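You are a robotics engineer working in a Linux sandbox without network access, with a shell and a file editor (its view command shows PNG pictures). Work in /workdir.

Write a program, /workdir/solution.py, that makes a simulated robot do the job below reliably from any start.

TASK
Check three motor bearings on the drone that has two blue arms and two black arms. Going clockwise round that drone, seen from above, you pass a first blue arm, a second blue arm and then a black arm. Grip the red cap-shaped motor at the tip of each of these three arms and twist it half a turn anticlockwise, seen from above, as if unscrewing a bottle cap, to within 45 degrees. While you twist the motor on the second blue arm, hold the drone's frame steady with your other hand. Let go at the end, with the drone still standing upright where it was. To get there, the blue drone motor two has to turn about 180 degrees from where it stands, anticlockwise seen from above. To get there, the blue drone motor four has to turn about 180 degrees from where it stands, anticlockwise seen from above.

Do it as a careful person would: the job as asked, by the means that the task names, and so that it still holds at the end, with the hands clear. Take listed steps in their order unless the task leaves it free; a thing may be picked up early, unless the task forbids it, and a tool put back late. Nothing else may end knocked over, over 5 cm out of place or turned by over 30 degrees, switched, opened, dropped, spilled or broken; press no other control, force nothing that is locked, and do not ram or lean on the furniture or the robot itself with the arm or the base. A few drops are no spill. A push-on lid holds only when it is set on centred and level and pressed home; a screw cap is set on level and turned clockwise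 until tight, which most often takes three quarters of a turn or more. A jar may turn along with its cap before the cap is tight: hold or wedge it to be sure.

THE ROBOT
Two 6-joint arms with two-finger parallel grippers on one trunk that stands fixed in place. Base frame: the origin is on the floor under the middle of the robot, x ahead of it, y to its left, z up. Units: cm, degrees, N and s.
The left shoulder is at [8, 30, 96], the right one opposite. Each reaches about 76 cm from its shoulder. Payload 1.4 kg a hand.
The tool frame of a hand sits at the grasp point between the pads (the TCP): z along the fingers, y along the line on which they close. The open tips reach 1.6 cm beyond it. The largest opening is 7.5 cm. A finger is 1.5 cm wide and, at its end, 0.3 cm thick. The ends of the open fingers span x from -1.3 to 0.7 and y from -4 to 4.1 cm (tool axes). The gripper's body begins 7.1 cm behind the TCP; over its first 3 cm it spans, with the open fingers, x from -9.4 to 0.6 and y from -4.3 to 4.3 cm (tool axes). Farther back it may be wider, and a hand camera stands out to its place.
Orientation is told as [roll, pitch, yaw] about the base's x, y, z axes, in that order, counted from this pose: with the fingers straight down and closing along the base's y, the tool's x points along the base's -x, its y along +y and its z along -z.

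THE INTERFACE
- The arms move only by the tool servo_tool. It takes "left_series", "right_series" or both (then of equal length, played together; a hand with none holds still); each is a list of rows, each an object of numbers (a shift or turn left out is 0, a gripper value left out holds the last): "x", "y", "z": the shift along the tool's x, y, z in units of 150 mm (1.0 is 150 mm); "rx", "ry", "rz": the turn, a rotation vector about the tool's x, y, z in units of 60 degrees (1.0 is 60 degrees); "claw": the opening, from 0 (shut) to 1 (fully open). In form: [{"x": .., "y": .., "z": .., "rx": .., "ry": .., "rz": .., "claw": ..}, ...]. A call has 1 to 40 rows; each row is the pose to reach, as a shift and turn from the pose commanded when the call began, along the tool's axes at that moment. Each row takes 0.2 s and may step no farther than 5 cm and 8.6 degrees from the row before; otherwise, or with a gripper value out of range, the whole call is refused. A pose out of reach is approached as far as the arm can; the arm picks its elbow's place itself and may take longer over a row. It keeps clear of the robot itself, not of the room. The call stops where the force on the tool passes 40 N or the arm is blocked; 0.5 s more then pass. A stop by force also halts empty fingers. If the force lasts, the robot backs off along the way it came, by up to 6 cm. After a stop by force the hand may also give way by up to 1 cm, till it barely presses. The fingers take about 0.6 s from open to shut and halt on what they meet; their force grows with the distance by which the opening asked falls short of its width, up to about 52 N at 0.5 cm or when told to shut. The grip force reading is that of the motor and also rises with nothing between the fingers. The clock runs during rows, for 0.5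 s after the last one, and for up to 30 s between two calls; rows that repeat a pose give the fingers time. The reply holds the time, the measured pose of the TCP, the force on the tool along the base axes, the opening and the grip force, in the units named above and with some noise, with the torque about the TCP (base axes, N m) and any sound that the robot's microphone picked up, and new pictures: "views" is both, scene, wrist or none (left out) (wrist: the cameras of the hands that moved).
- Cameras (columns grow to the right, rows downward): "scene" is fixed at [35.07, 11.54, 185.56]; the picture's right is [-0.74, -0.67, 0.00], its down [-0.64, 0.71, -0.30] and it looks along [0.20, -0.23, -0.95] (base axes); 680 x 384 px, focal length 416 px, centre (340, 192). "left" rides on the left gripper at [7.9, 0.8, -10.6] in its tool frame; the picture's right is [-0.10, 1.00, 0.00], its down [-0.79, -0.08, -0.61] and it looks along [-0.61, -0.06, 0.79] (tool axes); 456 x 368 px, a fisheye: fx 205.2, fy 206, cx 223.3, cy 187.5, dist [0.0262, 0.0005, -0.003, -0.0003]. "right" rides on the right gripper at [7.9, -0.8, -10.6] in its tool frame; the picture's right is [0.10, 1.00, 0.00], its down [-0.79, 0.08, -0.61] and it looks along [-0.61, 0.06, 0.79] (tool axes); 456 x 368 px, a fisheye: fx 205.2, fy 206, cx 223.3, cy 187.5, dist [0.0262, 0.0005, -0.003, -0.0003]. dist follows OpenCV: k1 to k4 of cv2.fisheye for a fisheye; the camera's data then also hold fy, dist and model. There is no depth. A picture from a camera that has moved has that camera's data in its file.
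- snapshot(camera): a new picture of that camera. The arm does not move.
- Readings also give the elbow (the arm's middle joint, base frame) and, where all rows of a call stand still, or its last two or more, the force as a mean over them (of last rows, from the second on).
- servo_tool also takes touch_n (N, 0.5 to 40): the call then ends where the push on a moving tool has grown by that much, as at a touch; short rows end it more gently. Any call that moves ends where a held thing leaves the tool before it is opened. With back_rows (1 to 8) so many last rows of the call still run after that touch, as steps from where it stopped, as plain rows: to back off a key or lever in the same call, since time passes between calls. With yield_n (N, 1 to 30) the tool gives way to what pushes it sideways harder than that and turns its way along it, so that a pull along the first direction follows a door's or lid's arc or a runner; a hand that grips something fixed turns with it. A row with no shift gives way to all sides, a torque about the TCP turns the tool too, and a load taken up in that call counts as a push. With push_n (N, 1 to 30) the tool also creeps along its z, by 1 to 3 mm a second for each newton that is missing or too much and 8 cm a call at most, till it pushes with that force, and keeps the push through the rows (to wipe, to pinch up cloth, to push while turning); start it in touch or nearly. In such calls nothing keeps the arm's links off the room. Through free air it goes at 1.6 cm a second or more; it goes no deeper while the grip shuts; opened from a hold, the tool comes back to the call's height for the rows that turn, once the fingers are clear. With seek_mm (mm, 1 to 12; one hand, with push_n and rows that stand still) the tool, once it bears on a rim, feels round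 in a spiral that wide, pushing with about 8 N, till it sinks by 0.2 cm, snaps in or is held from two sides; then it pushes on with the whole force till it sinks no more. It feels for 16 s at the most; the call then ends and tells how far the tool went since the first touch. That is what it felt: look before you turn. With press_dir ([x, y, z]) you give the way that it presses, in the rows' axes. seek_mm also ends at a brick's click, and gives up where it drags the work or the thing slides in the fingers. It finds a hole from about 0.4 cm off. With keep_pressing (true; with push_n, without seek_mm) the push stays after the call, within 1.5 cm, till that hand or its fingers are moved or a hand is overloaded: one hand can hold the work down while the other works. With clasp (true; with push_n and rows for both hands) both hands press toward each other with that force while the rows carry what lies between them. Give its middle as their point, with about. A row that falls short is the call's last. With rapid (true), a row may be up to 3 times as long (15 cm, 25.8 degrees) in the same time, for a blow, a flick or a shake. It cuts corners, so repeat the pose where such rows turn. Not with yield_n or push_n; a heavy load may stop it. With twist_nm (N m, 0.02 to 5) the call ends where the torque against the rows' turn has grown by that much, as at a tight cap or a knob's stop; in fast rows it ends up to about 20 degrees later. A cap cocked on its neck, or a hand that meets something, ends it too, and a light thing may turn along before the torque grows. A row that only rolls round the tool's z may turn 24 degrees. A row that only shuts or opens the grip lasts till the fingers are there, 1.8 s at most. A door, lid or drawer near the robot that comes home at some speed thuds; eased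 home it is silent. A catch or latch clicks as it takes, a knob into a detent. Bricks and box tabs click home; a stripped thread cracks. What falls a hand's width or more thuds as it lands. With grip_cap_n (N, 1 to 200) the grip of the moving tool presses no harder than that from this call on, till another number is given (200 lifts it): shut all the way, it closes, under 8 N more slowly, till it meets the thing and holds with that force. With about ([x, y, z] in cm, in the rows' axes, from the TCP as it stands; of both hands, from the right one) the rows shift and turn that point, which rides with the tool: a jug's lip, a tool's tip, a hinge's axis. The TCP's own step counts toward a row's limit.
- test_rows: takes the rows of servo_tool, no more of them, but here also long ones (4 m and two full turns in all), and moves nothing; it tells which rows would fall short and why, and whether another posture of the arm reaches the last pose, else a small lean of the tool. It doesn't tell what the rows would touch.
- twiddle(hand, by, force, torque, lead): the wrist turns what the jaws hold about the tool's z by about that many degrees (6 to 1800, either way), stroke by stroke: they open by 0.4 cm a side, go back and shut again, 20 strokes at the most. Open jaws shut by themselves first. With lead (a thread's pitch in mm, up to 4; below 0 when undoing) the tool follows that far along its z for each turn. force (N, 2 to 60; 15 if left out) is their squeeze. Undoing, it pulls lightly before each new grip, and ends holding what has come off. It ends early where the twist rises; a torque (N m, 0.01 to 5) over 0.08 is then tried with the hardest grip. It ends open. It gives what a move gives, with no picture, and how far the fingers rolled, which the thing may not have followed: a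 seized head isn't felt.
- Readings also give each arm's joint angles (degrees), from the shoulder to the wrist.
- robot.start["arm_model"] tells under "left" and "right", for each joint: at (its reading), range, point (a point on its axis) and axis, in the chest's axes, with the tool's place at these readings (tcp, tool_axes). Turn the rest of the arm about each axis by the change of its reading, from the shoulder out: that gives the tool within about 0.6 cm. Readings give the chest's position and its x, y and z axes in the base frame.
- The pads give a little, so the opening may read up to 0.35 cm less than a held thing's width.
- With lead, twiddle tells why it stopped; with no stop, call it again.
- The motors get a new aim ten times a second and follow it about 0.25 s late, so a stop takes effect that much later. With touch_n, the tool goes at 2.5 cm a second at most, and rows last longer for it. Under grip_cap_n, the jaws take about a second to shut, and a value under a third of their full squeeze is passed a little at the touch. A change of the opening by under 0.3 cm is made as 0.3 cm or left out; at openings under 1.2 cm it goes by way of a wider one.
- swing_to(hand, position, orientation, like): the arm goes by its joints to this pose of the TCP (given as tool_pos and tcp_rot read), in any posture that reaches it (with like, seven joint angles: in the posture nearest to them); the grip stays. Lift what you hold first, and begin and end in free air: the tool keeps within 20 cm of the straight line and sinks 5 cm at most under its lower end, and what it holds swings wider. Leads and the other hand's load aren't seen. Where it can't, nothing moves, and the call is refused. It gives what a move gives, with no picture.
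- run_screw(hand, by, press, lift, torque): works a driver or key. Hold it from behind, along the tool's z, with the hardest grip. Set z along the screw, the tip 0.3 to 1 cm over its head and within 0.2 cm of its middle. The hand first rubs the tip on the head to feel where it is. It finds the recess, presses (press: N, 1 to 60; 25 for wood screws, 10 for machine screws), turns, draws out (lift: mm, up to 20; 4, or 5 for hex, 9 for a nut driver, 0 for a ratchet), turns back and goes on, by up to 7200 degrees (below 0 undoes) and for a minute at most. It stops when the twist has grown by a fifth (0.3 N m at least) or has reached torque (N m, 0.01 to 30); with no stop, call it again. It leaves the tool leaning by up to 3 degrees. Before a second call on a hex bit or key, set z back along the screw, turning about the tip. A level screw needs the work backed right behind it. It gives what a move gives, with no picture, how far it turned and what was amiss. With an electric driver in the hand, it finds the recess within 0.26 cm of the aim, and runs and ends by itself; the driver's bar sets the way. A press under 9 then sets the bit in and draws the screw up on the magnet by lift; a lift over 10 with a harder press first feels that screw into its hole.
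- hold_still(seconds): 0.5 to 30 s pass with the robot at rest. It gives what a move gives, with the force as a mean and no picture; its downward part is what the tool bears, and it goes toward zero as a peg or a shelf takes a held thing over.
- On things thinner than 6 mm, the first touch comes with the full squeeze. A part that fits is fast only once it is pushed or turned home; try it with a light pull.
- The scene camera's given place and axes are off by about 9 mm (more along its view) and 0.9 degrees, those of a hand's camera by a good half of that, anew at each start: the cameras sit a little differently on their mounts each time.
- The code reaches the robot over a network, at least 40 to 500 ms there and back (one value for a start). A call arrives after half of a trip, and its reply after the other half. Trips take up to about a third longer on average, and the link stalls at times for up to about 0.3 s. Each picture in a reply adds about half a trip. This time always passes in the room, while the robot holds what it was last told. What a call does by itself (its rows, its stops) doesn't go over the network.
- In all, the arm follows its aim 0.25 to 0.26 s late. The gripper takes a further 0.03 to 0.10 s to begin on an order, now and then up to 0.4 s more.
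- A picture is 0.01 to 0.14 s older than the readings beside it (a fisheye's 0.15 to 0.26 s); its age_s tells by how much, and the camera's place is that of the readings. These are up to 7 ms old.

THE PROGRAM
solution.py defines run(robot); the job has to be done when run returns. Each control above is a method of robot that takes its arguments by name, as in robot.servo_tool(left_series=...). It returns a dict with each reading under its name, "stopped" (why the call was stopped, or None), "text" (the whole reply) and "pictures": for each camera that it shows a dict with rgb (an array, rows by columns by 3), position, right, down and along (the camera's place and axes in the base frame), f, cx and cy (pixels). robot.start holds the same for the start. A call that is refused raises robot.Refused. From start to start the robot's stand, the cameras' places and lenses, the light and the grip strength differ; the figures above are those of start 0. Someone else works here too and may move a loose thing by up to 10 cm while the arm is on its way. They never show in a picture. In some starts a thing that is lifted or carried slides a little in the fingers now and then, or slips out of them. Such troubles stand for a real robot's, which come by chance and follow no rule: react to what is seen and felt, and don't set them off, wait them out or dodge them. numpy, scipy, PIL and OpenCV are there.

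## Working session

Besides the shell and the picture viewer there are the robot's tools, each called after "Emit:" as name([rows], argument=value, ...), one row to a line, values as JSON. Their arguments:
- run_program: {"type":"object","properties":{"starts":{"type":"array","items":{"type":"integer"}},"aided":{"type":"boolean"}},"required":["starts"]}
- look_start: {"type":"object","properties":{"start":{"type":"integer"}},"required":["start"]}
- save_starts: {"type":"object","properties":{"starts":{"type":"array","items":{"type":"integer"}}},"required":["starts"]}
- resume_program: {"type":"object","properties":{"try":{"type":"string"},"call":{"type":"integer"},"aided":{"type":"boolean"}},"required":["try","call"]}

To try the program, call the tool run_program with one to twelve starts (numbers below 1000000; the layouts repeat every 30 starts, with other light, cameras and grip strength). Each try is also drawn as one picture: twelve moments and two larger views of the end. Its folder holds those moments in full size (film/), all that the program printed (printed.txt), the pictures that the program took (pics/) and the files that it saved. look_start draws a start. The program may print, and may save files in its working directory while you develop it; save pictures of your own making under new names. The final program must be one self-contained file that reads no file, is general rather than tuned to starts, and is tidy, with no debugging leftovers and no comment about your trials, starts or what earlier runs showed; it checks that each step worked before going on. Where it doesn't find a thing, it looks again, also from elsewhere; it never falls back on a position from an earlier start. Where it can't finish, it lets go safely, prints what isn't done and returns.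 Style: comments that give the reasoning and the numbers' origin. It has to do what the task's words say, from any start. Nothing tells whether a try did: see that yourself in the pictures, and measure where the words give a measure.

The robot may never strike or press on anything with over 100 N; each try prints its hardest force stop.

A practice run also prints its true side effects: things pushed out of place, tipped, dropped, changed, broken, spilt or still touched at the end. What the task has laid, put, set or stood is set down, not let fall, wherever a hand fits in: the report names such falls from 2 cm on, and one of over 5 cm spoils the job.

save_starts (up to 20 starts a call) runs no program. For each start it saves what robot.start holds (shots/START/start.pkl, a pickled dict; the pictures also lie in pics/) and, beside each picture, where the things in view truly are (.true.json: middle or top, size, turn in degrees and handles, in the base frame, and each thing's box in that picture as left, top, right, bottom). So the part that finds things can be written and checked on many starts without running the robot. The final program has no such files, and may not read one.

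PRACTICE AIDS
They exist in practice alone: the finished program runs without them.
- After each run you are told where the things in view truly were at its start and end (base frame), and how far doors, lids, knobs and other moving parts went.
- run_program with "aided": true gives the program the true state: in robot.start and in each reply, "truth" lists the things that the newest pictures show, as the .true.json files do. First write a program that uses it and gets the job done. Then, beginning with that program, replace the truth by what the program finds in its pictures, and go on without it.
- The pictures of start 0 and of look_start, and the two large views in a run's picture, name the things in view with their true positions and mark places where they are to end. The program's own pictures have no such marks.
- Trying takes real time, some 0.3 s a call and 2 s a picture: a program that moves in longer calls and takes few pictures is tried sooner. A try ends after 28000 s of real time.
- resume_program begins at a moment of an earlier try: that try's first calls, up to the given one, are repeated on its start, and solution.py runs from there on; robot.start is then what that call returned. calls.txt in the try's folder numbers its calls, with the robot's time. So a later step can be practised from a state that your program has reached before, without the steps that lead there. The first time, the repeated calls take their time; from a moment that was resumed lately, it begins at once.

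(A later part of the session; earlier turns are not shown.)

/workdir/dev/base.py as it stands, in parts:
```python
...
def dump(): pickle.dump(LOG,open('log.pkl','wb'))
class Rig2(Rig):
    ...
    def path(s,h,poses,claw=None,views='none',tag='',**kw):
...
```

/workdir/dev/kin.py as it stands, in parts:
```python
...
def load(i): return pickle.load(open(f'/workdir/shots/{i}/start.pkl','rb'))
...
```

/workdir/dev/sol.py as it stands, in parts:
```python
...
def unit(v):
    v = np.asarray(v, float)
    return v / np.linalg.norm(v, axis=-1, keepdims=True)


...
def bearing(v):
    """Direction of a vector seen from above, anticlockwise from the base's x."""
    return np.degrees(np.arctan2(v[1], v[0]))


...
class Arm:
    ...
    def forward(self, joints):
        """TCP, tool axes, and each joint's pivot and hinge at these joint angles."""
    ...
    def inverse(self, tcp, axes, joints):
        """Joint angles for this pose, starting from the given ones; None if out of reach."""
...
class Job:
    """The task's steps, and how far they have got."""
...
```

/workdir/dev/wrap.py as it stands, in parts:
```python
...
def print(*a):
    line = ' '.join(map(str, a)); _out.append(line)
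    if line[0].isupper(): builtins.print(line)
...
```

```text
truly, at the end (base frame, cm): blue-armed drone middle [64.7, 2.4, 88.0], turned -89.0 degrees; blue drone motor one middle [42.1, -5.3, 90.8], turned to 182.0 degrees (shut 0.0, open 360.0); blue drone motor two middle [56.0, 21.2, 88.2], turned to 178.4 degrees (shut 0.0, open 360.0); blue drone motor four middle [73.2, -16.1, 92.7], turned to 170.2 degrees (shut 0.0, open 360.0); skid drone motor three middle [65.9, -23.2, 90.1], turned to 0.0 degrees (shut 0.0, open 360.0); silver-nut propeller middle [64.4, 15.4, 92.2], turned -90.0 degrees; black drone motor one middle [64.4, 15.4, 90.0], turned to -0.0 degrees (shut 0.0, open 360.0); two-pin plug middle [55.0, -27.7, 76.7], turned -86.0 degrees; long usb cable middle [54.8, 38.1, 77.9]; slim battery middle [56.6, 22.9, 77.7], turned 168.0 degrees; big battery middle [59.5, 25.6, 77.8], turned 162.0 degrees; short usb cable middle [57.8, 37.3, 77.5]; green-label battery middle [59.8, 30.2, 77.5], turned 168.0 degrees; adapter cord middle [55.0, -19.4, 76.6]; small battery red lead middle [56.5, 36.4, 76.4]; small battery black lead middle [56.9, 36.3, 76.5]
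truly, parts that move: blue drone motor one turns from 0 (shut) to 360 (open) degrees: -0 at the start, -0 to 182 on the way, 182 at the end; blue drone motor two turns from 0 (shut) to 360 (open) degrees: 0 at the start, -1.4 to 178.4 on the way, 178.4 at the end; blue drone motor four turns from 0 (shut) to 360 (open) degrees: -0 at the start, -1 to 170.2 on the way, 170.2 at the end; skid drone motor three turns from 0 (shut) to 360 (open) degrees: 0 at the start, 0 to 0 on the way, 0 at the end; printer power key slides from 0 (shut) to 2 (open) mm: -0 at the start, -0 to -0 on the way, -0 at the end; black drone motor one turns from 0 (shut) to 360 (open) degrees: -0 at the start, -0 to -0 on the way, -0 at the end; printer preheat key slides from 0 (shut) to 2 (open) mm: -0 at the start, -0 to -0 on the way, -0 at the end; skid drone motor one turns from 0 (shut) to 360 (open) degrees: 0 at the start, 0 to 0 on the way, 0 at the end
Motor on the first blue arm: turned by 179 degrees.
Motor on the second blue arm: turned by 180 degrees.
Motor on the black arm: turned by 180 degrees.

start 3000: the program ran to its end; ended at 241 s after 153 calls; force stops 0; side effects: none; picture: runs/018_start3000/film.png
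truly, at the start (base frame, cm): blue-armed drone middle [69.4, -2.8, 88.0], turned -90.0 degrees; blue drone motor one middle [46.7, -10.1, 90.8], turned to -0.0 degrees (shut 0.0, open 360.0); blue drone motor two middle [61.0, 16.2, 88.2], turned to 0.0 degrees (shut 0.0, open 360.0); blue drone motor four middle [77.7, -21.4, 92.7], turned to -0.0 degrees (shut 0.0, open 360.0); long usb cable middle [59.8, 33.1, 77.9]; two-pin plug middle [60.0, -32.7, 76.7], turned -86.0 degrees; adapter cord middle [60.0, -24.4, 76.6]; small battery red lead middle [61.5, 31.4, 76.4]; small battery black lead middle [61.9, 31.3, 76.5]; short usb cable middle [62.8, 32.3, 77.5]; slim battery middle [61.6, 17.9, 77.7], turned 168.0 degrees; long cable small plug middle [55.0, 48.9, 76.3], turned 0.0 degrees; green-label battery middle [64.8, 25.2, 77.5], turned 168.0 degrees; grey battery plug middle [58.3, -12.6, 76.4], turned -177.0 degrees; big battery middle [64.5, 20.6, 77.8], turned 162.0 degrees; small battery plug middle [65.5, 32.8, 76.4], turned -96.0 degrees
truly, at the end (base frame, cm): blue-armed drone middle [69.3, -2.8, 88.0], turned -91.0 degrees; blue drone motor one middle [46.5, -9.7, 90.8], turned to 184.6 degrees (shut 0.0, open 360.0); blue drone motor two middle [61.3, 16.4, 88.2], turned to 174.8 degrees (shut 0.0, open 360.0); blue drone motor four middle [77.3, -21.5, 92.7], turned to 180.0 degrees (shut 0.0, open 360.0); skid drone motor three middle [70.9, -28.2, 90.1], turned to 0.0 degrees (shut 0.0, open 360.0); two-pin plug middle [60.0, -32.7, 76.7], turned -86.0 degrees; long usb cable middle [59.8, 33.1, 77.9]; adapter cord middle [60.0, -24.4, 76.6]; short usb cable middle [62.8, 32.3, 77.5]; silver-nut propeller middle [69.4, 10.5, 92.2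], turned -90.0 degrees; small battery red lead middle [61.5, 31.4, 76.4]; small battery black lead middle [61.9, 31.3, 76.5]; black drone motor one middle [69.4, 10.5, 90.0], turned to -0.0 degrees (shut 0.0, open 360.0); slim battery middle [61.6, 17.9, 77.7], turned 168.0 degrees; green-label battery middle [64.8, 25.2, 77.5], turned 168.0 degrees; mains adapter middle [68.4, -28.2, 77.5], turned 136.0 degrees
truly, parts that move: blue drone motor one turns from 0 (shut) to 360 (open) degrees: -0 at the start, -0 to 184.6 on the way, 184.6 at the end; blue drone motor two turns from 0 (shut) to 360 (open) degrees: 0 at the start, -0.3 to 174.8 on the way, 174.8 at the end; blue drone motor four turns from 0 (shut) to 360 (open) degrees: -0 at the start, -0.4 to 180 on the way, 180 at the end; skid drone motor three turns from 0 (shut) to 360 (open) degrees: 0 at the start, 0 to 0 on the way, 0 at the end; printer power key slides from 0 (shut) to 2 (open) mm: -0 at the start, -0 to -0 on the way, -0 at the end; black drone motor one turns from 0 (shut) to 360 (open) degrees: -0 at the start, -0 to -0 on the way, -0 at the end; skid drone motor one turns from 0 (shut) to 360 (open) degrees: 0 at the start, 0 to 0 on the way, 0 at the end; black drone motor two turns from 0 (shut) to 360 (open) degrees: -0 at the start, -0 to -0 on the way, -0 at the end
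Motor on the first blue arm: turned by 180 degrees.
Motor on the second blue arm: turned by 180 degrees.
Motor on the black arm: turned by 178 degrees.

start 3004: the program ran to its end; ended at 284 s after 181 calls; force stops 0; side effects: none; picture: runs/018_start3004/film.png
truly, at the start (base frame, cm): blue-armed drone middle [69.4, -2.8, 88.0], turned -90.0 degrees; blue drone motor one middle [46.7, -10.1, 90.8], turned to -0.0 degrees (shut 0.0, open 360.0); blue drone motor two middle [61.0, 16.2, 88.2], turned to 0.0 degrees (shut 0.0, open 360.0); blue drone motor four middle [77.7, -21.4, 92.7], turned to -0.0 degrees (shut 0.0, open 360.0); long usb cable middle [59.8, 33.1, 77.9]; two-pin plug middle [60.0, -32.7, 76.7], turned -86.0 degrees; adapter cord middle [60.0, -24.4, 76.6]; small battery red lead middle [61.5, 31.4, 76.4]; small battery black lead middle [61.9, 31.3, 76.5]; short usb cable middle [62.8, 32.3, 77.5]; slim battery middle [61.6, 17.9, 77.7], turned 168.0 degrees; long cable small plug middle [55.0, 48.9, 76.3], turned 0.0 degrees; green-label battery middle [64.8, 25.2, 77.5], turned 168.0 degrees; short cable small plug middle [59.0, 45.9, 76.3], turned 0.0 degrees; grey battery plug middle [58.3, -12.6, 76.4], turned -177.0 degrees; big battery middle [64.5, 20.6, 77.8], turned 162.0 degrees
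truly, at the end (base frame, cm): blue-armed drone middle [70.2, -3.4, 88.0], turned -89.0 degrees; blue drone motor one middle [47.6, -11.1, 90.8], turned to 183.2 degrees (shut 0.0, open 360.0); blue drone motor two middle [61.5, 15.4, 88.2], turned to 184.5 degrees (shut 0.0, open 360.0); blue drone motor four middle [78.8, -21.9, 92.7], turned to 171.2 degrees (shut 0.0, open 360.0); black drone motor one middle [69.7, 10.3, 90.0], turned to -0.0 degrees (shut 0.0, open 360.0); silver-nut propeller middle [69.7, 10.3, 92.2], turned -90.0 degrees; slim battery middle [61.6, 17.9, 77.7], turned 168.0 degrees; blue battery middle [62.0, 14.4, 77.3], turned 176.0 degrees; big battery middle [64.5, 20.6, 77.8], turned 162.0 degrees; red battery red lead middle [64.0, 8.7, 76.6]; red battery black lead middle [64.1, 8.1, 76.6]; green-label battery middle [64.8, 25.2, 77.5], turned 168.0 degrees; green-label battery red lead middle [72.0, 20.2, 78.1]; red battery middle [71.1, 10.3, 77.1], turned 165.0 degrees; red battery plug middle [59.7, 4.5, 76.4], turned -57.0 degrees; short cable usb plug middle [72.6, 24.4, 78.1], turned -66.0 degrees
truly, parts that move: blue drone motor one turns from 0 (shut) to 360 (open) degrees: -0 at the start, -0 to 183.2 on the way, 183.2 at the end; blue drone motor two turns from 0 (shut) to 360 (open) degrees: 0 at the start, -0.4 to 184.5 on the way, 184.5 at the end; blue drone motor four turns from 0 (shut) to 360 (open) degrees: -0 at the start, -0.4 to 171.2 on the way, 171.2 at the end; skid drone motor three turns from 0 (shut) to 360 (open) degrees: 0 at the start, 0 to 0 on the way, 0 at the end; black drone motor one turns from 0 (shut) to 360 (open) degrees: -0 at the start, -0 to -0 on the way, -0 at the end; skid drone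 motor one turns from 0 (shut) to 360 (open) degrees: 0 at the start, 0 to 0 on the way, 0 at the end; black drone motor two turns from 0 (shut) to 360 (open) degrees: -0 at the start, -0 to -0 on the way, -0 at the end
Not finished: the left arm cannot reach [57.5 10.7 92.8].
The hands are not clear: the left arm cannot reach [57.5 10.7 92.8].
Motor on the first blue arm: turned by 180 degrees.
Motor on the second blue arm: turned by 180 degrees.
Motor on the black arm: turned by 180 degrees.

start 3008: the program ran to its end; ended at 250 s after 161 calls; force stops 0; side effects: none; picture: runs/018_start3008/film.png
truly, at the start (base frame, cm): blue-armed drone middle [69.4, -2.8, 88.0], turned -90.0 degrees; blue drone motor one middle [46.7, -10.1, 90.8], turned to -0.0 degrees (shut 0.0, open 360.0); blue drone motor two middle [61.0, 16.2, 88.2], turned to 0.0 degrees (shut 0.0, open 360.0); blue drone motor four middle [77.7, -21.4, 92.7], turned to -0.0 degrees (shut 0.0, open 360.0); long usb cable middle [59.8, 33.1, 77.9]; two-pin plug middle [60.0, -32.7, 76.7], turned -86.0 degrees; adapter cord middle [60.0, -24.4, 76.6]; small battery red lead middle [61.5, 31.4, 76.4]; small battery black lead middle [61.9, 31.3, 76.5]; short usb cable middle [62.8, 32.3, 77.5]; long cable small plug middle [55.0, 48.9, 76.3], turned 0.0 degrees; slim battery middle [61.6, 17.9, 77.7], turned 168.0 degrees; short cable small plug middle [59.0, 45.9, 76.3], turned 0.0 degrees; green-label battery middle [64.8, 25.2, 77.5], turned 168.0 degrees; grey battery plug middle [58.3, -12.6, 76.4], turned -177.0 degrees; small battery plug middle [65.5, 32.8, 76.4], turned -96.0 degrees
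truly, at the end (base frame, cm): blue-armed drone middle [69.7, -3.1, 88.0], turned -88.0 degrees; blue drone motor one middle [47.3, -11.0, 90.8], turned to 177.6 degrees (shut 0.0, open 360.0); blue drone motor two middle [60.9, 15.7, 88.2], turned to 176.4 degrees (shut 0.0, open 360.0); blue drone motor four middle [78.5, -21.4, 92.7], turned to 168.1 degrees (shut 0.0, open 360.0); skid drone motor three middle [70.9, -28.2, 90.1], turned to 0.0 degrees (shut 0.0, open 360.0); long usb cable middle [59.8, 33.1, 77.9]; two-pin plug middle [60.0, -32.7, 76.7], turned -86.0 degrees; adapter cord middle [60.0, -24.4, 76.6]; short usb cable middle [62.8, 32.3, 77.5]; small battery red lead middle [61.5, 31.4, 76.4]; small battery black lead middle [61.9, 31.3, 76.5]; silver-nut propeller middle [69.4, 10.4, 92.2], turned -90.0 degrees; black drone motor one middle [69.4, 10.4, 90.0], turned to -0.0 degrees (shut 0.0, open 360.0); green-label battery middle [64.8, 25.2, 77.5], turned 168.0 degrees; slim battery middle [61.6, 17.9, 77.7], turned 168.0 degrees; big battery middle [64.5, 20.6, 77.8], turned 162.0 degrees
truly, parts that move: blue drone motor one turns from 0 (shut) to 360 (open) degrees: -0 at the start, -0 to 177.6 on the way, 177.6 at the end; blue drone motor two turns from 0 (shut) to 360 (open) degrees: 0 at the start, -2.7 to 176.4 on the way, 176.4 at the end; blue drone motor four turns from 0 (shut) to 360 (open) degrees: -0 at the start, -2.3 to 168.1 on the way, 168.1 at the end; skid drone motor three turns from 0 (shut) to 360 (open) degrees: 0 at the start, 0 to 0 on the way, 0 at the end; printer power key slides from 0 (shut) to 2 (open) mm: -0 at the start, -0 to -0 on the way, -0 at the end; black drone motor one turns from 0 (shut) to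 360 (open) degrees: -0 at the start, -0 to -0 on the way, -0 at the end; skid drone motor one turns from 0 (shut) to 360 (open) degrees: 0 at the start, 0 to 0 on the way, 0 at the end; black drone motor two turns from 0 (shut) to 360 (open) degrees: -0 at the start, -0 to -0 on the way, -0 at the end
Motor on the first blue arm: turned by 180 degrees.
Motor on the second blue arm: turned by 180 degrees.
Motor on the black arm: turned by 179 degrees.

start 3002: the program ran to its end; ended at 304 s after 163 calls; force stops 0; side effects: none; picture: runs/018_start3002/film.png
truly, at the start (base frame, cm): blue-armed drone middle [64.4, -7.8, 88.0], turned -90.0 degrees; blue drone motor one middle [41.7, -15.1, 90.8], turned to -0.0 degrees (shut 0.0, open 360.0); blue drone motor two middle [56.0, 11.2, 88.2], turned to 0.0 degrees (shut 0.0, open 360.0); blue drone motor four middle [72.7, -26.4, 92.7], turned to -0.0 degrees (shut 0.0, open 360.0); long usb cable middle [54.8, 28.1, 77.9]; adapter cord middle [55.0, -29.4, 76.6]; two-pin plug middle [55.0, -37.7, 76.7], turned -86.0 degrees; small battery red lead middle [56.5, 26.4, 76.4]; small battery black lead middle [56.9, 26.3, 76.5]; short usb cable middle [57.8, 27.3, 77.5]; long cable small plug middle [50.0, 43.9, 76.3], turned 0.0 degrees; short cable small plug middle [54.0, 40.9, 76.3], turned 0.0 degrees; grey battery plug middle [53.3, -17.6, 76.4], turned -177.0 degrees; small battery plug middle [60.5, 27.8, 76.4], turned -96.0 degrees; green-label battery middle [59.8, 20.2, 77.5], turned 168.0 degrees; small battery middle [61.7, 23.7, 77.0], turned 174.0 degrees
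truly, at the end (base frame, cm): blue-armed drone middle [64.7, -8.1, 88.0], turned -90.0 degrees; blue drone motor one middle [42.0, -15.4, 90.8], turned to 181.4 degrees (shut 0.0, open 360.0); blue drone motor two middle [56.3, 10.9, 88.2], turned to 176.7 degrees (shut 0.0, open 360.0); blue drone motor four middle [73.0, -26.7, 92.7], turned to 168.4 degrees (shut 0.0, open 360.0); skid drone motor three middle [65.9, -33.2, 90.1], turned to 0.0 degrees (shut 0.0, open 360.0); long usb cable middle [54.8, 28.1, 77.9]; short usb cable middle [57.8, 27.3, 77.5]; small battery red lead middle [56.5, 26.4, 76.4]; small battery black lead middle [56.9, 26.3, 76.5]; adapter cord middle [55.0, -29.4, 76.6]; small battery plug middle [60.5, 27.8, 76.4], turned -96.0 degrees; two-pin plug middle [55.0, -37.7, 76.7], turned -86.0 degrees; green-label battery middle [59.8, 20.2, 77.5], turned 168.0 degrees; small battery middle [61.7, 23.7, 77.0], turned 174.0 degrees; silver-nut propeller middle [64.4, 5.4, 92.2], turned -90.0 degrees; big battery middle [59.5, 15.6, 77.8], turned 162.0 degrees
truly, parts that move: blue drone motor one turns from 0 (shut) to 360 (open) degrees: -0 at the start, -0 to 181.4 on the way, 181.4 at the end; blue drone motor two turns from 0 (shut) to 360 (open) degrees: 0 at the start, -0.5 to 176.7 on the way, 176.7 at the end; blue drone motor four turns from 0 (shut) to 360 (open) degrees: -0 at the start, -0.7 to 168.4 on the way, 168.4 at the end; skid drone motor three turns from 0 (shut) to 360 (open) degrees: 0 at the start, 0 to 0 on the way, 0 at the end; black drone motor one turns from 0 (shut) to 360 (open) degrees: -0 at the start, -0 to -0 on the way, -0 at the end; skid drone motor one turns from 0 (shut) to 360 (open) degrees: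 0 at the start, 0 to 0 on the way, 0 at the end; black drone motor two turns from 0 (shut) to 360 (open) degrees: -0 at the start, -0 to -0 on the way, -0 at the end
Motor on the first blue arm: turned by 180 degrees.
Motor on the second blue arm: turned by 180 degrees.
Motor on the black arm: turned by 180 degrees.

start 3006: the program ran to its end; ended at 238 s after 149 calls; force stops 0; side effects: none; picture: runs/018_start3006/film.png
truly, at the start (base frame, cm): blue-armed drone middle [64.4, -7.8, 88.0], turned -90.0 degrees; blue drone motor one middle [41.7, -15.1, 90.8], turned to -0.0 degrees (shut 0.0, open 360.0); blue drone motor two middle [56.0, 11.2, 88.2], turned to 0.0 degrees (shut 0.0, open 360.0); blue drone motor four middle [72.7, -26.4, 92.7], turned to -0.0 degrees (shut 0.0, open 360.0); long usb cable middle [54.8, 28.1, 77.9]; adapter cord middle [55.0, -29.4, 76.6]; two-pin plug middle [55.0, -37.7, 76.7], turned -86.0 degrees; small battery red lead middle [56.5, 26.4, 76.4]; long cable small plug middle [50.0, 43.9, 76.3], turned 0.0 degrees; small battery black lead middle [56.9, 26.3, 76.5]; short usb cable middle [57.8, 27.3, 77.5]; short cable small plug middle [54.0, 40.9, 76.3], turned 0.0 degrees; grey battery plug middle [53.3, -17.6, 76.4], turned -177.0 degrees; small battery plug middle [60.5, 27.8, 76.4], turned -96.0 degrees; green-label battery middle [59.8, 20.2, 77.5], turned 168.0 degrees; small battery middle [61.7, 23.7, 77.0], turned 174.0 degrees
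truly, at the end (base frame, cm): blue-armed drone middle [64.8, -7.9, 88.0], turned -89.0 degrees; blue drone motor one middle [42.2, -15.4, 90.8], turned to 184.1 degrees (shut 0.0, open 360.0); blue drone motor two middle [56.3, 11.0, 88.2], turned to 179.9 degrees (shut 0.0, open 360.0); blue drone motor four middle [73.3, -26.5, 92.7], turned to 173.9 degrees (shut 0.0, open 360.0); skid drone motor three middle [65.9, -33.2, 90.1], turned to 0.0 degrees (shut 0.0, open 360.0); long usb cable middle [54.8, 28.1, 77.9]; adapter cord middle [55.0, -29.4, 76.6]; two-pin plug middle [55.0, -37.7, 76.7], turned -86.0 degrees; short usb cable middle [57.8, 27.3, 77.5]; small battery red lead middle [56.5, 26.4, 76.4]; small battery black lead middle [56.9, 26.3, 76.5]; grey battery plug middle [53.3, -17.6, 76.4], turned -177.0 degrees; short cable small plug middle [54.0, 40.9, 76.3], turned 0.0 degrees; long cable small plug middle [50.0, 43.9, 76.3], turned 0.0 degrees; small battery plug middle [60.5, 27.8, 76.4], turned -96.0 degrees; green-label battery middle [59.8, 20.2, 77.5], turned 168.0 degrees
truly, parts that move: blue drone motor one turns from 0 (shut) to 360 (open) degrees: -0 at the start, -0 to 184.1 on the way, 184.1 at the end; blue drone motor two turns from 0 (shut) to 360 (open) degrees: 0 at the start, -2.7 to 179.9 on the way, 179.9 at the end; blue drone motor four turns from 0 (shut) to 360 (open) degrees: -0 at the start, -0.8 to 173.9 on the way, 173.9 at the end; skid drone motor three turns from 0 (shut) to 360 (open) degrees: 0 at the start, 0 to 0 on the way, 0 at the end; skid drone motor one turns from 0 (shut) to 360 (open) degrees: 0 at the start, 0 to 0 on the way, 0 at the end; black drone motor two turns from 0 (shut) to 360 (open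) degrees: -0 at the start, -0 to -0 on the way, -0 at the end; black drone motor one turns from 0 (shut) to 360 (open) degrees: -0 at the start, -0 to -0 on the way, -0 at the end
Motor on the first blue arm: turned by 180 degrees.
Motor on the second blue arm: turned by 180 degrees.
Motor on the black arm: turned by 180 degrees.

start 3003: the program ran to its end; ended at 241 s after 141 calls; force stops 0; side effects: none; picture: runs/018_start3003/film.png
truly, at the start (base frame, cm): blue-armed drone middle [64.4, -2.8, 88.0], turned -90.0 degrees; blue drone motor one middle [41.7, -10.1, 90.8], turned to -0.0 degrees (shut 0.0, open 360.0); blue drone motor two middle [56.0, 16.2, 88.2], turned to 0.0 degrees (shut 0.0, open 360.0); blue drone motor four middle [72.7, -21.4, 92.7], turned to -0.0 degrees (shut 0.0, open 360.0); long usb cable middle [54.8, 33.1, 77.9]; two-pin plug middle [55.0, -32.7, 76.7], turned -86.0 degrees; adapter cord middle [55.0, -24.4, 76.6]; small battery red lead middle [56.5, 31.4, 76.4]; small battery black lead middle [56.9, 31.3, 76.5]; short usb cable middle [57.8, 32.3, 77.5]; green-label battery middle [59.8, 25.2, 77.5], turned 168.0 degrees; slim battery middle [56.6, 17.9, 77.7], turned 168.0 degrees; small battery plug middle [60.5, 32.8, 76.4], turned -96.0 degrees; big battery middle [59.5, 20.6, 77.8], turned 162.0 degrees; short cable small plug middle [54.0, 45.9, 76.3], turned 0.0 degrees; small battery middle [61.7, 28.7, 77.0], turned 174.0 degrees
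truly, at the end (base frame, cm): blue-armed drone middle [64.6, -2.6, 88.0], turned -89.0 degrees; blue drone motor one middle [42.0, -10.1, 90.8], turned to 185.4 degrees (shut 0.0, open 360.0); blue drone motor two middle [56.1, 16.3, 88.2], turned to 178.0 degrees (shut 0.0, open 360.0); blue drone motor four middle [73.1, -21.1, 92.7], turned to 171.4 degrees (shut 0.0, open 360.0); skid drone motor three middle [65.9, -28.2, 90.1], turned to 0.0 degrees (shut 0.0, open 360.0); long usb cable middle [54.8, 33.1, 77.9]; two-pin plug middle [55.0, -32.7, 76.7], turned -86.0 degrees; silver-nut propeller middle [64.4, 10.4, 92.2], turned -90.0 degrees; adapter cord middle [55.0, -24.4, 76.6]; short usb cable middle [57.8, 32.3, 77.5]; black drone motor one middle [64.4, 10.4, 90.0], turned to -0.0 degrees (shut 0.0, open 360.0); small battery red lead middle [56.5, 31.4, 76.4]; small battery black lead middle [56.9, 31.3, 76.5]; green-label battery middle [59.8, 25.2, 77.5], turned 168.0 degrees; slim battery middle [56.6, 17.9, 77.7], turned 168.0 degrees; big battery middle [59.5, 20.6, 77.8], turned 162.0 degrees
truly, parts that move: blue drone motor one turns from 0 (shut) to 360 (open) degrees: -0 at the start, -0 to 185.4 on the way, 185.4 at the end; blue drone motor two turns from 0 (shut) to 360 (open) degrees: 0 at the start, 0 to 178 on the way, 178 at the end; blue drone motor four turns from 0 (shut) to 360 (open) degrees: -0 at the start, -1.4 to 171.4 on the way, 171.4 at the end; skid drone motor three turns from 0 (shut) to 360 (open) degrees: 0 at the start, 0 to 0 on the way, 0 at the end; printer power key slides from 0 (shut) to 2 (open) mm: -0 at the start, -0 to -0 on the way, -0 at the end; black drone motor one turns from 0 (shut) to 360 (open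) degrees: -0 at the start, -0 to -0 on the way, -0 at the end; skid drone motor one turns from 0 (shut) to 360 (open) degrees: 0 at the start, 0 to 0 on the way, 0 at the end; black drone motor two turns from 0 (shut) to 360 (open) degrees: -0 at the start, -0 to -0 on the way, -0 at the end
Motor on the first blue arm: turned by 180 degrees.
Motor on the second blue arm: turned by 181 degrees.
Motor on the black arm: turned by 179 degrees.

start 3007: the program ran to its end; ended at 249 s after 151 calls; force stops 0; side effects: none; picture: runs/018_start3007/film.png
truly, at the start (base frame, cm): blue-armed drone middle [64.4, -2.8, 88.0], turned -90.0 degrees; blue drone motor one middle [41.7, -10.1, 90.8], turned to -0.0 degrees (shut 0.0, open 360.0); blue drone motor two middle [56.0, 16.2, 88.2], turned to 0.0 degrees (shut 0.0, open 360.0); blue drone motor four middle [72.7, -21.4, 92.7], turned to -0.0 degrees (shut 0.0, open 360.0); long usb cable middle [54.8, 33.1, 77.9]; two-pin plug middle [55.0, -32.7, 76.7], turned -86.0 degrees; adapter cord middle [55.0, -24.4, 76.6]; small battery red lead middle [56.5, 31.4, 76.4]; small battery black lead middle [56.9, 31.3, 76.5]; short usb cable middle [57.8, 32.3, 77.5]; green-label battery middle [59.8, 25.2, 77.5], turned 168.0 degrees; slim battery middle [56.6, 17.9, 77.7], turned 168.0 degrees; small battery plug middle [60.5, 32.8, 76.4], turned -96.0 degrees; big battery middle [59.5, 20.6, 77.8], turned 162.0 degrees; short cable small plug middle [54.0, 45.9, 76.3], turned 0.0 degrees; long cable small plug middle [50.0, 48.9, 76.3], turned 0.0 degrees
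truly, at the end (base frame, cm): blue-armed drone middle [64.3, -3.3, 88.0], turned -88.0 degrees; blue drone motor one middle [41.8, -11.4, 90.8], turned to 180.2 degrees (shut 0.0, open 360.0); blue drone motor two middle [55.3, 15.4, 88.2], turned to 173.4 degrees (shut 0.0, open 360.0); blue drone motor four middle [73.2, -21.7, 92.7], turned to 165.6 degrees (shut 0.0, open 360.0); skid drone motor three middle [65.9, -28.2, 90.1], turned to 0.0 degrees (shut 0.0, open 360.0); long usb cable middle [54.8, 33.1, 77.9]; silver-nut propeller middle [64.4, 10.4, 92.2], turned -90.0 degrees; two-pin plug middle [55.0, -32.7, 76.7], turned -86.0 degrees; black drone motor one middle [64.4, 10.4, 90.0], turned to -0.0 degrees (shut 0.0, open 360.0); short usb cable middle [57.8, 32.3, 77.5]; adapter cord middle [55.0, -24.4, 76.6]; small battery red lead middle [56.5, 31.4, 76.4]; small battery black lead middle [56.9, 31.3, 76.5]; green-label battery middle [59.8, 25.2, 77.5], turned 168.0 degrees; slim battery middle [56.6, 17.9, 77.7], turned 168.0 degrees; big battery middle [59.5, 20.6, 77.8], turned 162.0 degrees
truly, parts that move: blue drone motor one turns from 0 (shut) to 360 (open) degrees: -0 at the start, -0 to 180.2 on the way, 180.2 at the end; blue drone motor two turns from 0 (shut) to 360 (open) degrees: 0 at the start, -0.2 to 173.4 on the way, 173.4 at the end; blue drone motor four turns from 0 (shut) to 360 (open) degrees: -0 at the start, -0.7 to 165.6 on the way, 165.6 at the end; skid drone motor three turns from 0 (shut) to 360 (open) degrees: 0 at the start, 0 to 0 on the way, 0 at the end; printer power key slides from 0 (shut) to 2 (open) mm: -0 at the start, -0 to -0 on the way, -0 at the end; black drone motor one turns from 0 (shut) to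 360 (open) degrees: -0 at the start, -0 to -0 on the way, -0 at the end; skid drone motor one turns from 0 (shut) to 360 (open) degrees: 0 at the start, 0 to 0 on the way, 0 at the end; black drone motor two turns from 0 (shut) to 360 (open) degrees: -0 at the start, -0 to -0 on the way, -0 at the end
Motor on the first blue arm: turned by 179 degrees.
Motor on the second blue arm: turned by 179 degrees.
Motor on the black arm: turned by 178 degrees.

start 3025: the program ran to its end; ended at 261 s after 147 calls; force stops 0; side effects: none; picture: runs/018_start3025/film.png
truly, at the start (base frame, cm): blue-armed drone middle [64.4, -2.8, 88.0], turned -90.0 degrees; blue drone motor one middle [41.7, -10.1, 90.8], turned to -0.0 degrees (shut 0.0, open 360.0); blue drone motor two middle [56.0, 16.2, 88.2], turned to 0.0 degrees (shut 0.0, open 360.0); blue drone motor four middle [72.7, -21.4, 92.7], turned to -0.0 degrees (shut 0.0, open 360.0); long usb cable middle [54.8, 33.1, 77.9]; two-pin plug middle [55.0, -32.7, 76.7], turned -86.0 degrees; adapter cord middle [55.0, -24.4, 76.6]; small battery red lead middle [56.5, 31.4, 76.4]; small battery black lead middle [56.9, 31.3, 76.5]; short usb cable middle [57.8, 32.3, 77.5]; slim battery middle [56.6, 17.9, 77.7], turned 168.0 degrees; green-label battery middle [59.8, 25.2, 77.5], turned 168.0 degrees; small battery plug middle [60.5, 32.8, 76.4], turned -96.0 degrees; big battery middle [59.5, 20.6, 77.8], turned 162.0 degrees; small battery middle [61.7, 28.7, 77.0], turned 174.0 degrees; short cable small plug middle [54.0, 45.9, 76.3], turned 0.0 degrees
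truly, at the end (base frame, cm): blue-armed drone middle [64.5, -3.1, 88.0], turned -90.0 degrees; blue drone motor one middle [41.7, -10.2, 90.8], turned to 181.1 degrees (shut 0.0, open 360.0); blue drone motor two middle [56.3, 16.0, 88.2], turned to 177.4 degrees (shut 0.0, open 360.0); blue drone motor four middle [72.6, -21.8, 92.7], turned to 167.2 degrees (shut 0.0, open 360.0); skid drone motor three middle [65.9, -28.2, 90.1], turned to 0.0 degrees (shut 0.0, open 360.0); long usb cable middle [54.8, 33.1, 77.9]; silver-nut propeller middle [64.4, 10.4, 92.2], turned -90.0 degrees; short usb cable middle [57.8, 32.3, 77.5]; black drone motor one middle [64.4, 10.4, 90.0], turned to -0.0 degrees (shut 0.0, open 360.0); small battery red lead middle [56.5, 31.4, 76.4]; small battery black lead middle [56.9, 31.3, 76.5]; two-pin plug middle [55.0, -32.7, 76.7], turned -86.0 degrees; green-label battery middle [59.8, 25.2, 77.5], turned 168.0 degrees; adapter cord middle [55.0, -24.4, 76.6]; slim battery middle [56.6, 17.9, 77.7], turned 168.0 degrees; big battery middle [59.5, 20.6, 77.8], turned 162.0 degrees
truly, parts that move: blue drone motor one turns from 0 (shut) to 360 (open) degrees: -0 at the start, -0 to 181.1 on the way, 181.1 at the end; blue drone motor two turns from 0 (shut) to 360 (open) degrees: 0 at the start, -0.2 to 177.4 on the way, 177.4 at the end; blue drone motor four turns from 0 (shut) to 360 (open) degrees: -0 at the start, -0.2 to 167.2 on the way, 167.2 at the end; skid drone motor three turns from 0 (shut) to 360 (open) degrees: 0 at the start, 0 to 0 on the way, 0 at the end; black drone motor one turns from 0 (shut) to 360 (open) degrees: -0 at the start, -0 to -0 on the way, -0 at the end; skid drone motor one turns from 0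 (shut) to 360 (open) degrees: 0 at the start, 0 to 0 on the way, 0 at the end; black drone motor two turns from 0 (shut) to 360 (open) degrees: -0 at the start, -0 to -0 on the way, -0 at the end; blue drone motor three turns from 0 (shut) to 360 (open) degrees: 0 at the start, 0 to 0 on the way, 0 at the end
Motor on the first blue arm: turned by 178 degrees.
Motor on the second blue arm: turned by 179 degrees.
Motor on the black arm: turned by 180 degrees.
```

```bash
cd /workdir; cp solution.py dev/final_v2.py; tail -4 runs/018_start3004/calls.txt; cat > solution.py <<'E'
import pickle
def run(robot):
    pickle.dump({k:v for k,v in robot.start.items() if k!='pictures'},open('state.pkl','wb'))
    print(robot.start['left_joint angles'],robot.start['left_tool_pos'],robot.start['left_tcp_rot'],'arm_model' in robot.start)
E
```

```text
178 275.9 s snapshot
179 278.6 s servo_tool
180 282.5 s servo_tool
181 283.7 s servo_tool
```

Emit:
resume_program(try="018_start3004", call=181)

```text
start 3004: the program ran to its end; ended at 284 s after 0 calls; force stops 0; side effects: none; picture: runs/019_start3004/film.png
truly, at the start (base frame, cm): blue-armed drone middle [69.4, -2.8, 88.0], turned -90.0 degrees; blue drone motor one middle [46.7, -10.1, 90.8], turned to -0.0 degrees (shut 0.0, open 360.0); blue drone motor two middle [61.0, 16.2, 88.2], turned to 0.0 degrees (shut 0.0, open 360.0); blue drone motor four middle [77.7, -21.4, 92.7], turned to -0.0 degrees (shut 0.0, open 360.0); long usb cable middle [59.8, 33.1, 77.9]; two-pin plug middle [60.0, -32.7, 76.7], turned -86.0 degrees; adapter cord middle [60.0, -24.4, 76.6]; small battery red lead middle [61.5, 31.4, 76.4]; small battery black lead middle [61.9, 31.3, 76.5]; short usb cable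 middle [62.8, 32.3, 77.5]; slim battery middle [61.6, 17.9, 77.7], turned 168.0 degrees; long cable small plug middle [55.0, 48.9, 76.3], turned 0.0 degrees; green-label battery middle [64.8, 25.2, 77.5], turned 168.0 degrees; short cable small plug middle [59.0, 45.9, 76.3], turned 0.0 degrees; grey battery plug middle [58.3, -12.6, 76.4], turned -177.0 degrees; big battery middle [64.5, 20.6, 77.8], turned 162.0 degrees
truly, at the end (base frame, cm): blue-armed drone middle [70.2, -3.4, 88.0], turned -89.0 degrees; blue drone motor one middle [47.6, -11.1, 90.8], turned to 183.2 degrees (shut 0.0, open 360.0); blue drone motor two middle [61.5, 15.4, 88.2], turned to 184.5 degrees (shut 0.0, open 360.0); blue drone motor four middle [78.8, -21.9, 92.7], turned to 171.2 degrees (shut 0.0, open 360.0); black drone motor one middle [69.7, 10.3, 90.0], turned to -0.0 degrees (shut 0.0, open 360.0); silver-nut propeller middle [69.7, 10.3, 92.2], turned -90.0 degrees; slim battery middle [61.6, 17.9, 77.7], turned 168.0 degrees; blue battery middle [62.0, 14.4, 77.3], turned 176.0 degrees; big battery middle [64.5, 20.6, 77.8], turned 162.0 degrees; green-label battery middle [64.8, 25.2, 77.5], turned 168.0 degrees; green-label battery red lead middle [72.0, 20.2, 78.1]; red battery middle [71.1, 10.3, 77.1], turned 165.0 degrees; red battery plug middle [59.7, 4.5, 76.4], turned -57.0 degrees; short cable usb plug middle [72.6, 24.4, 78.1], turned -66.0 degrees; small battery middle [66.7, 28.7, 77.0], turned 174.0 degrees; long cable usb plug middle [71.4, 27.2, 78.1], turned -66.0 degrees
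truly, parts that move: blue drone motor one turns from 0 (shut) to 360 (open) degrees: -0 at the start, -0 to 183.2 on the way, 183.2 at the end; blue drone motor two turns from 0 (shut) to 360 (open) degrees: 0 at the start, -0.4 to 184.5 on the way, 184.5 at the end; blue drone motor four turns from 0 (shut) to 360 (open) degrees: -0 at the start, -0.4 to 171.2 on the way, 171.2 at the end; skid drone motor three turns from 0 (shut) to 360 (open) degrees: 0 at the start, 0 to 0 on the way, 0 at the end; black drone motor one turns from 0 (shut) to 360 (open) degrees: -0 at the start, -0 to -0 on the way, -0 at the end; skid drone motor one turns from 0 (shut) to 360 (open) degrees: 0 at the start, 0 to 0 on the way, 0 at the end; black drone motor two turns from 0 (shut) to 360 (open) degrees: -0 at the start, -0 to -0 on the way, -0 at the end; blue drone motor three turns from 0 (shut) to 360 (open) degrees: 0 at the start, -20.4 to 0 on the way, -20.4 at the end
[32.4, 59.7, 0.0, 54.2, 44.0, 167.4, 73.0] [59.87, 13.9, 90.34] [-24.8, -77.1, 78.2] True
```

```bash
cd /workdir; cp dev/final_v2.py solution.py; python3 - <<'E'
import sys,pickle,glob,numpy as np
sys.path.insert(0,'/workdir/dev')
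import sol as S
np.set_printoptions(precision=1,suppress=True,linewidth=200)
st=pickle.load(open('runs/019_start3004/state.pkl','rb'))
class R: pass
r=R(); r.start=st; j=S.Job(r); a=j.arms['left']
q=a.joints; t,ax=a.forward(q)[:2]; back=-4*S.unit(ax[:,2]*[1,1,0])+2.5*S.UP
print('heading',S.bearing(ax[:,2]))
for s in np.linspace(0,1,6):
    q2=a.inverse(t+s*back,ax,q); print(round(s,1),q2); q=q if q2 is None else q2
# motor three and its propeller wherever a logged run saw them
for run in sorted(glob.glob('runs/0*/log.pkl')):
    log=pickle.load(open(run,'rb')); seen=[]
    for i,(n,k,rep) in enumerate(log):
        for x in rep.get('truth') or []:
            if x['name']=='blue drone motor three' and (not seen or abs(seen[-1][1]-x['now'])>0.5): seen.append((i,x['now'],x['centre']))
    if seen: print(run[5:-8],seen)
names={}
for f in glob.glob('shots/*/pics/*.true.json'):
    for x in json.load(open(f)) if (json:=__import__('json')) else []:
        if ('propeller' in x['name'] or 'motor three' in x['name']) and int(f.split('/')[1]) in (0,4,8,12,16,30,34,38): names[x['name']]=(x['centre'],x.get('size'),x.get('yaw'))
print(names)
E
```

```text
heading 52.79623893879647
0.0 [ 32.4  59.7  54.2  44.  167.4  73. ]
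0.2 [ 33.3  60.6  50.9  50.  167.7  76.7]
0.4 [ 34.1  62.   46.8  56.7 167.9  80.7]
0.6 [ 35.   63.8  41.8  63.8 168.1  84.9]
0.8 [ 35.9  66.4  35.4  71.8 168.3  89.1]
1.0 [ 36.8  70.7  25.8  81.4 168.3  93.4]Traceback (most recent call last):
  File "<stdin>", line 15, in <module>
ValueError: not enough values to unpack (expected 3, got 2)
```

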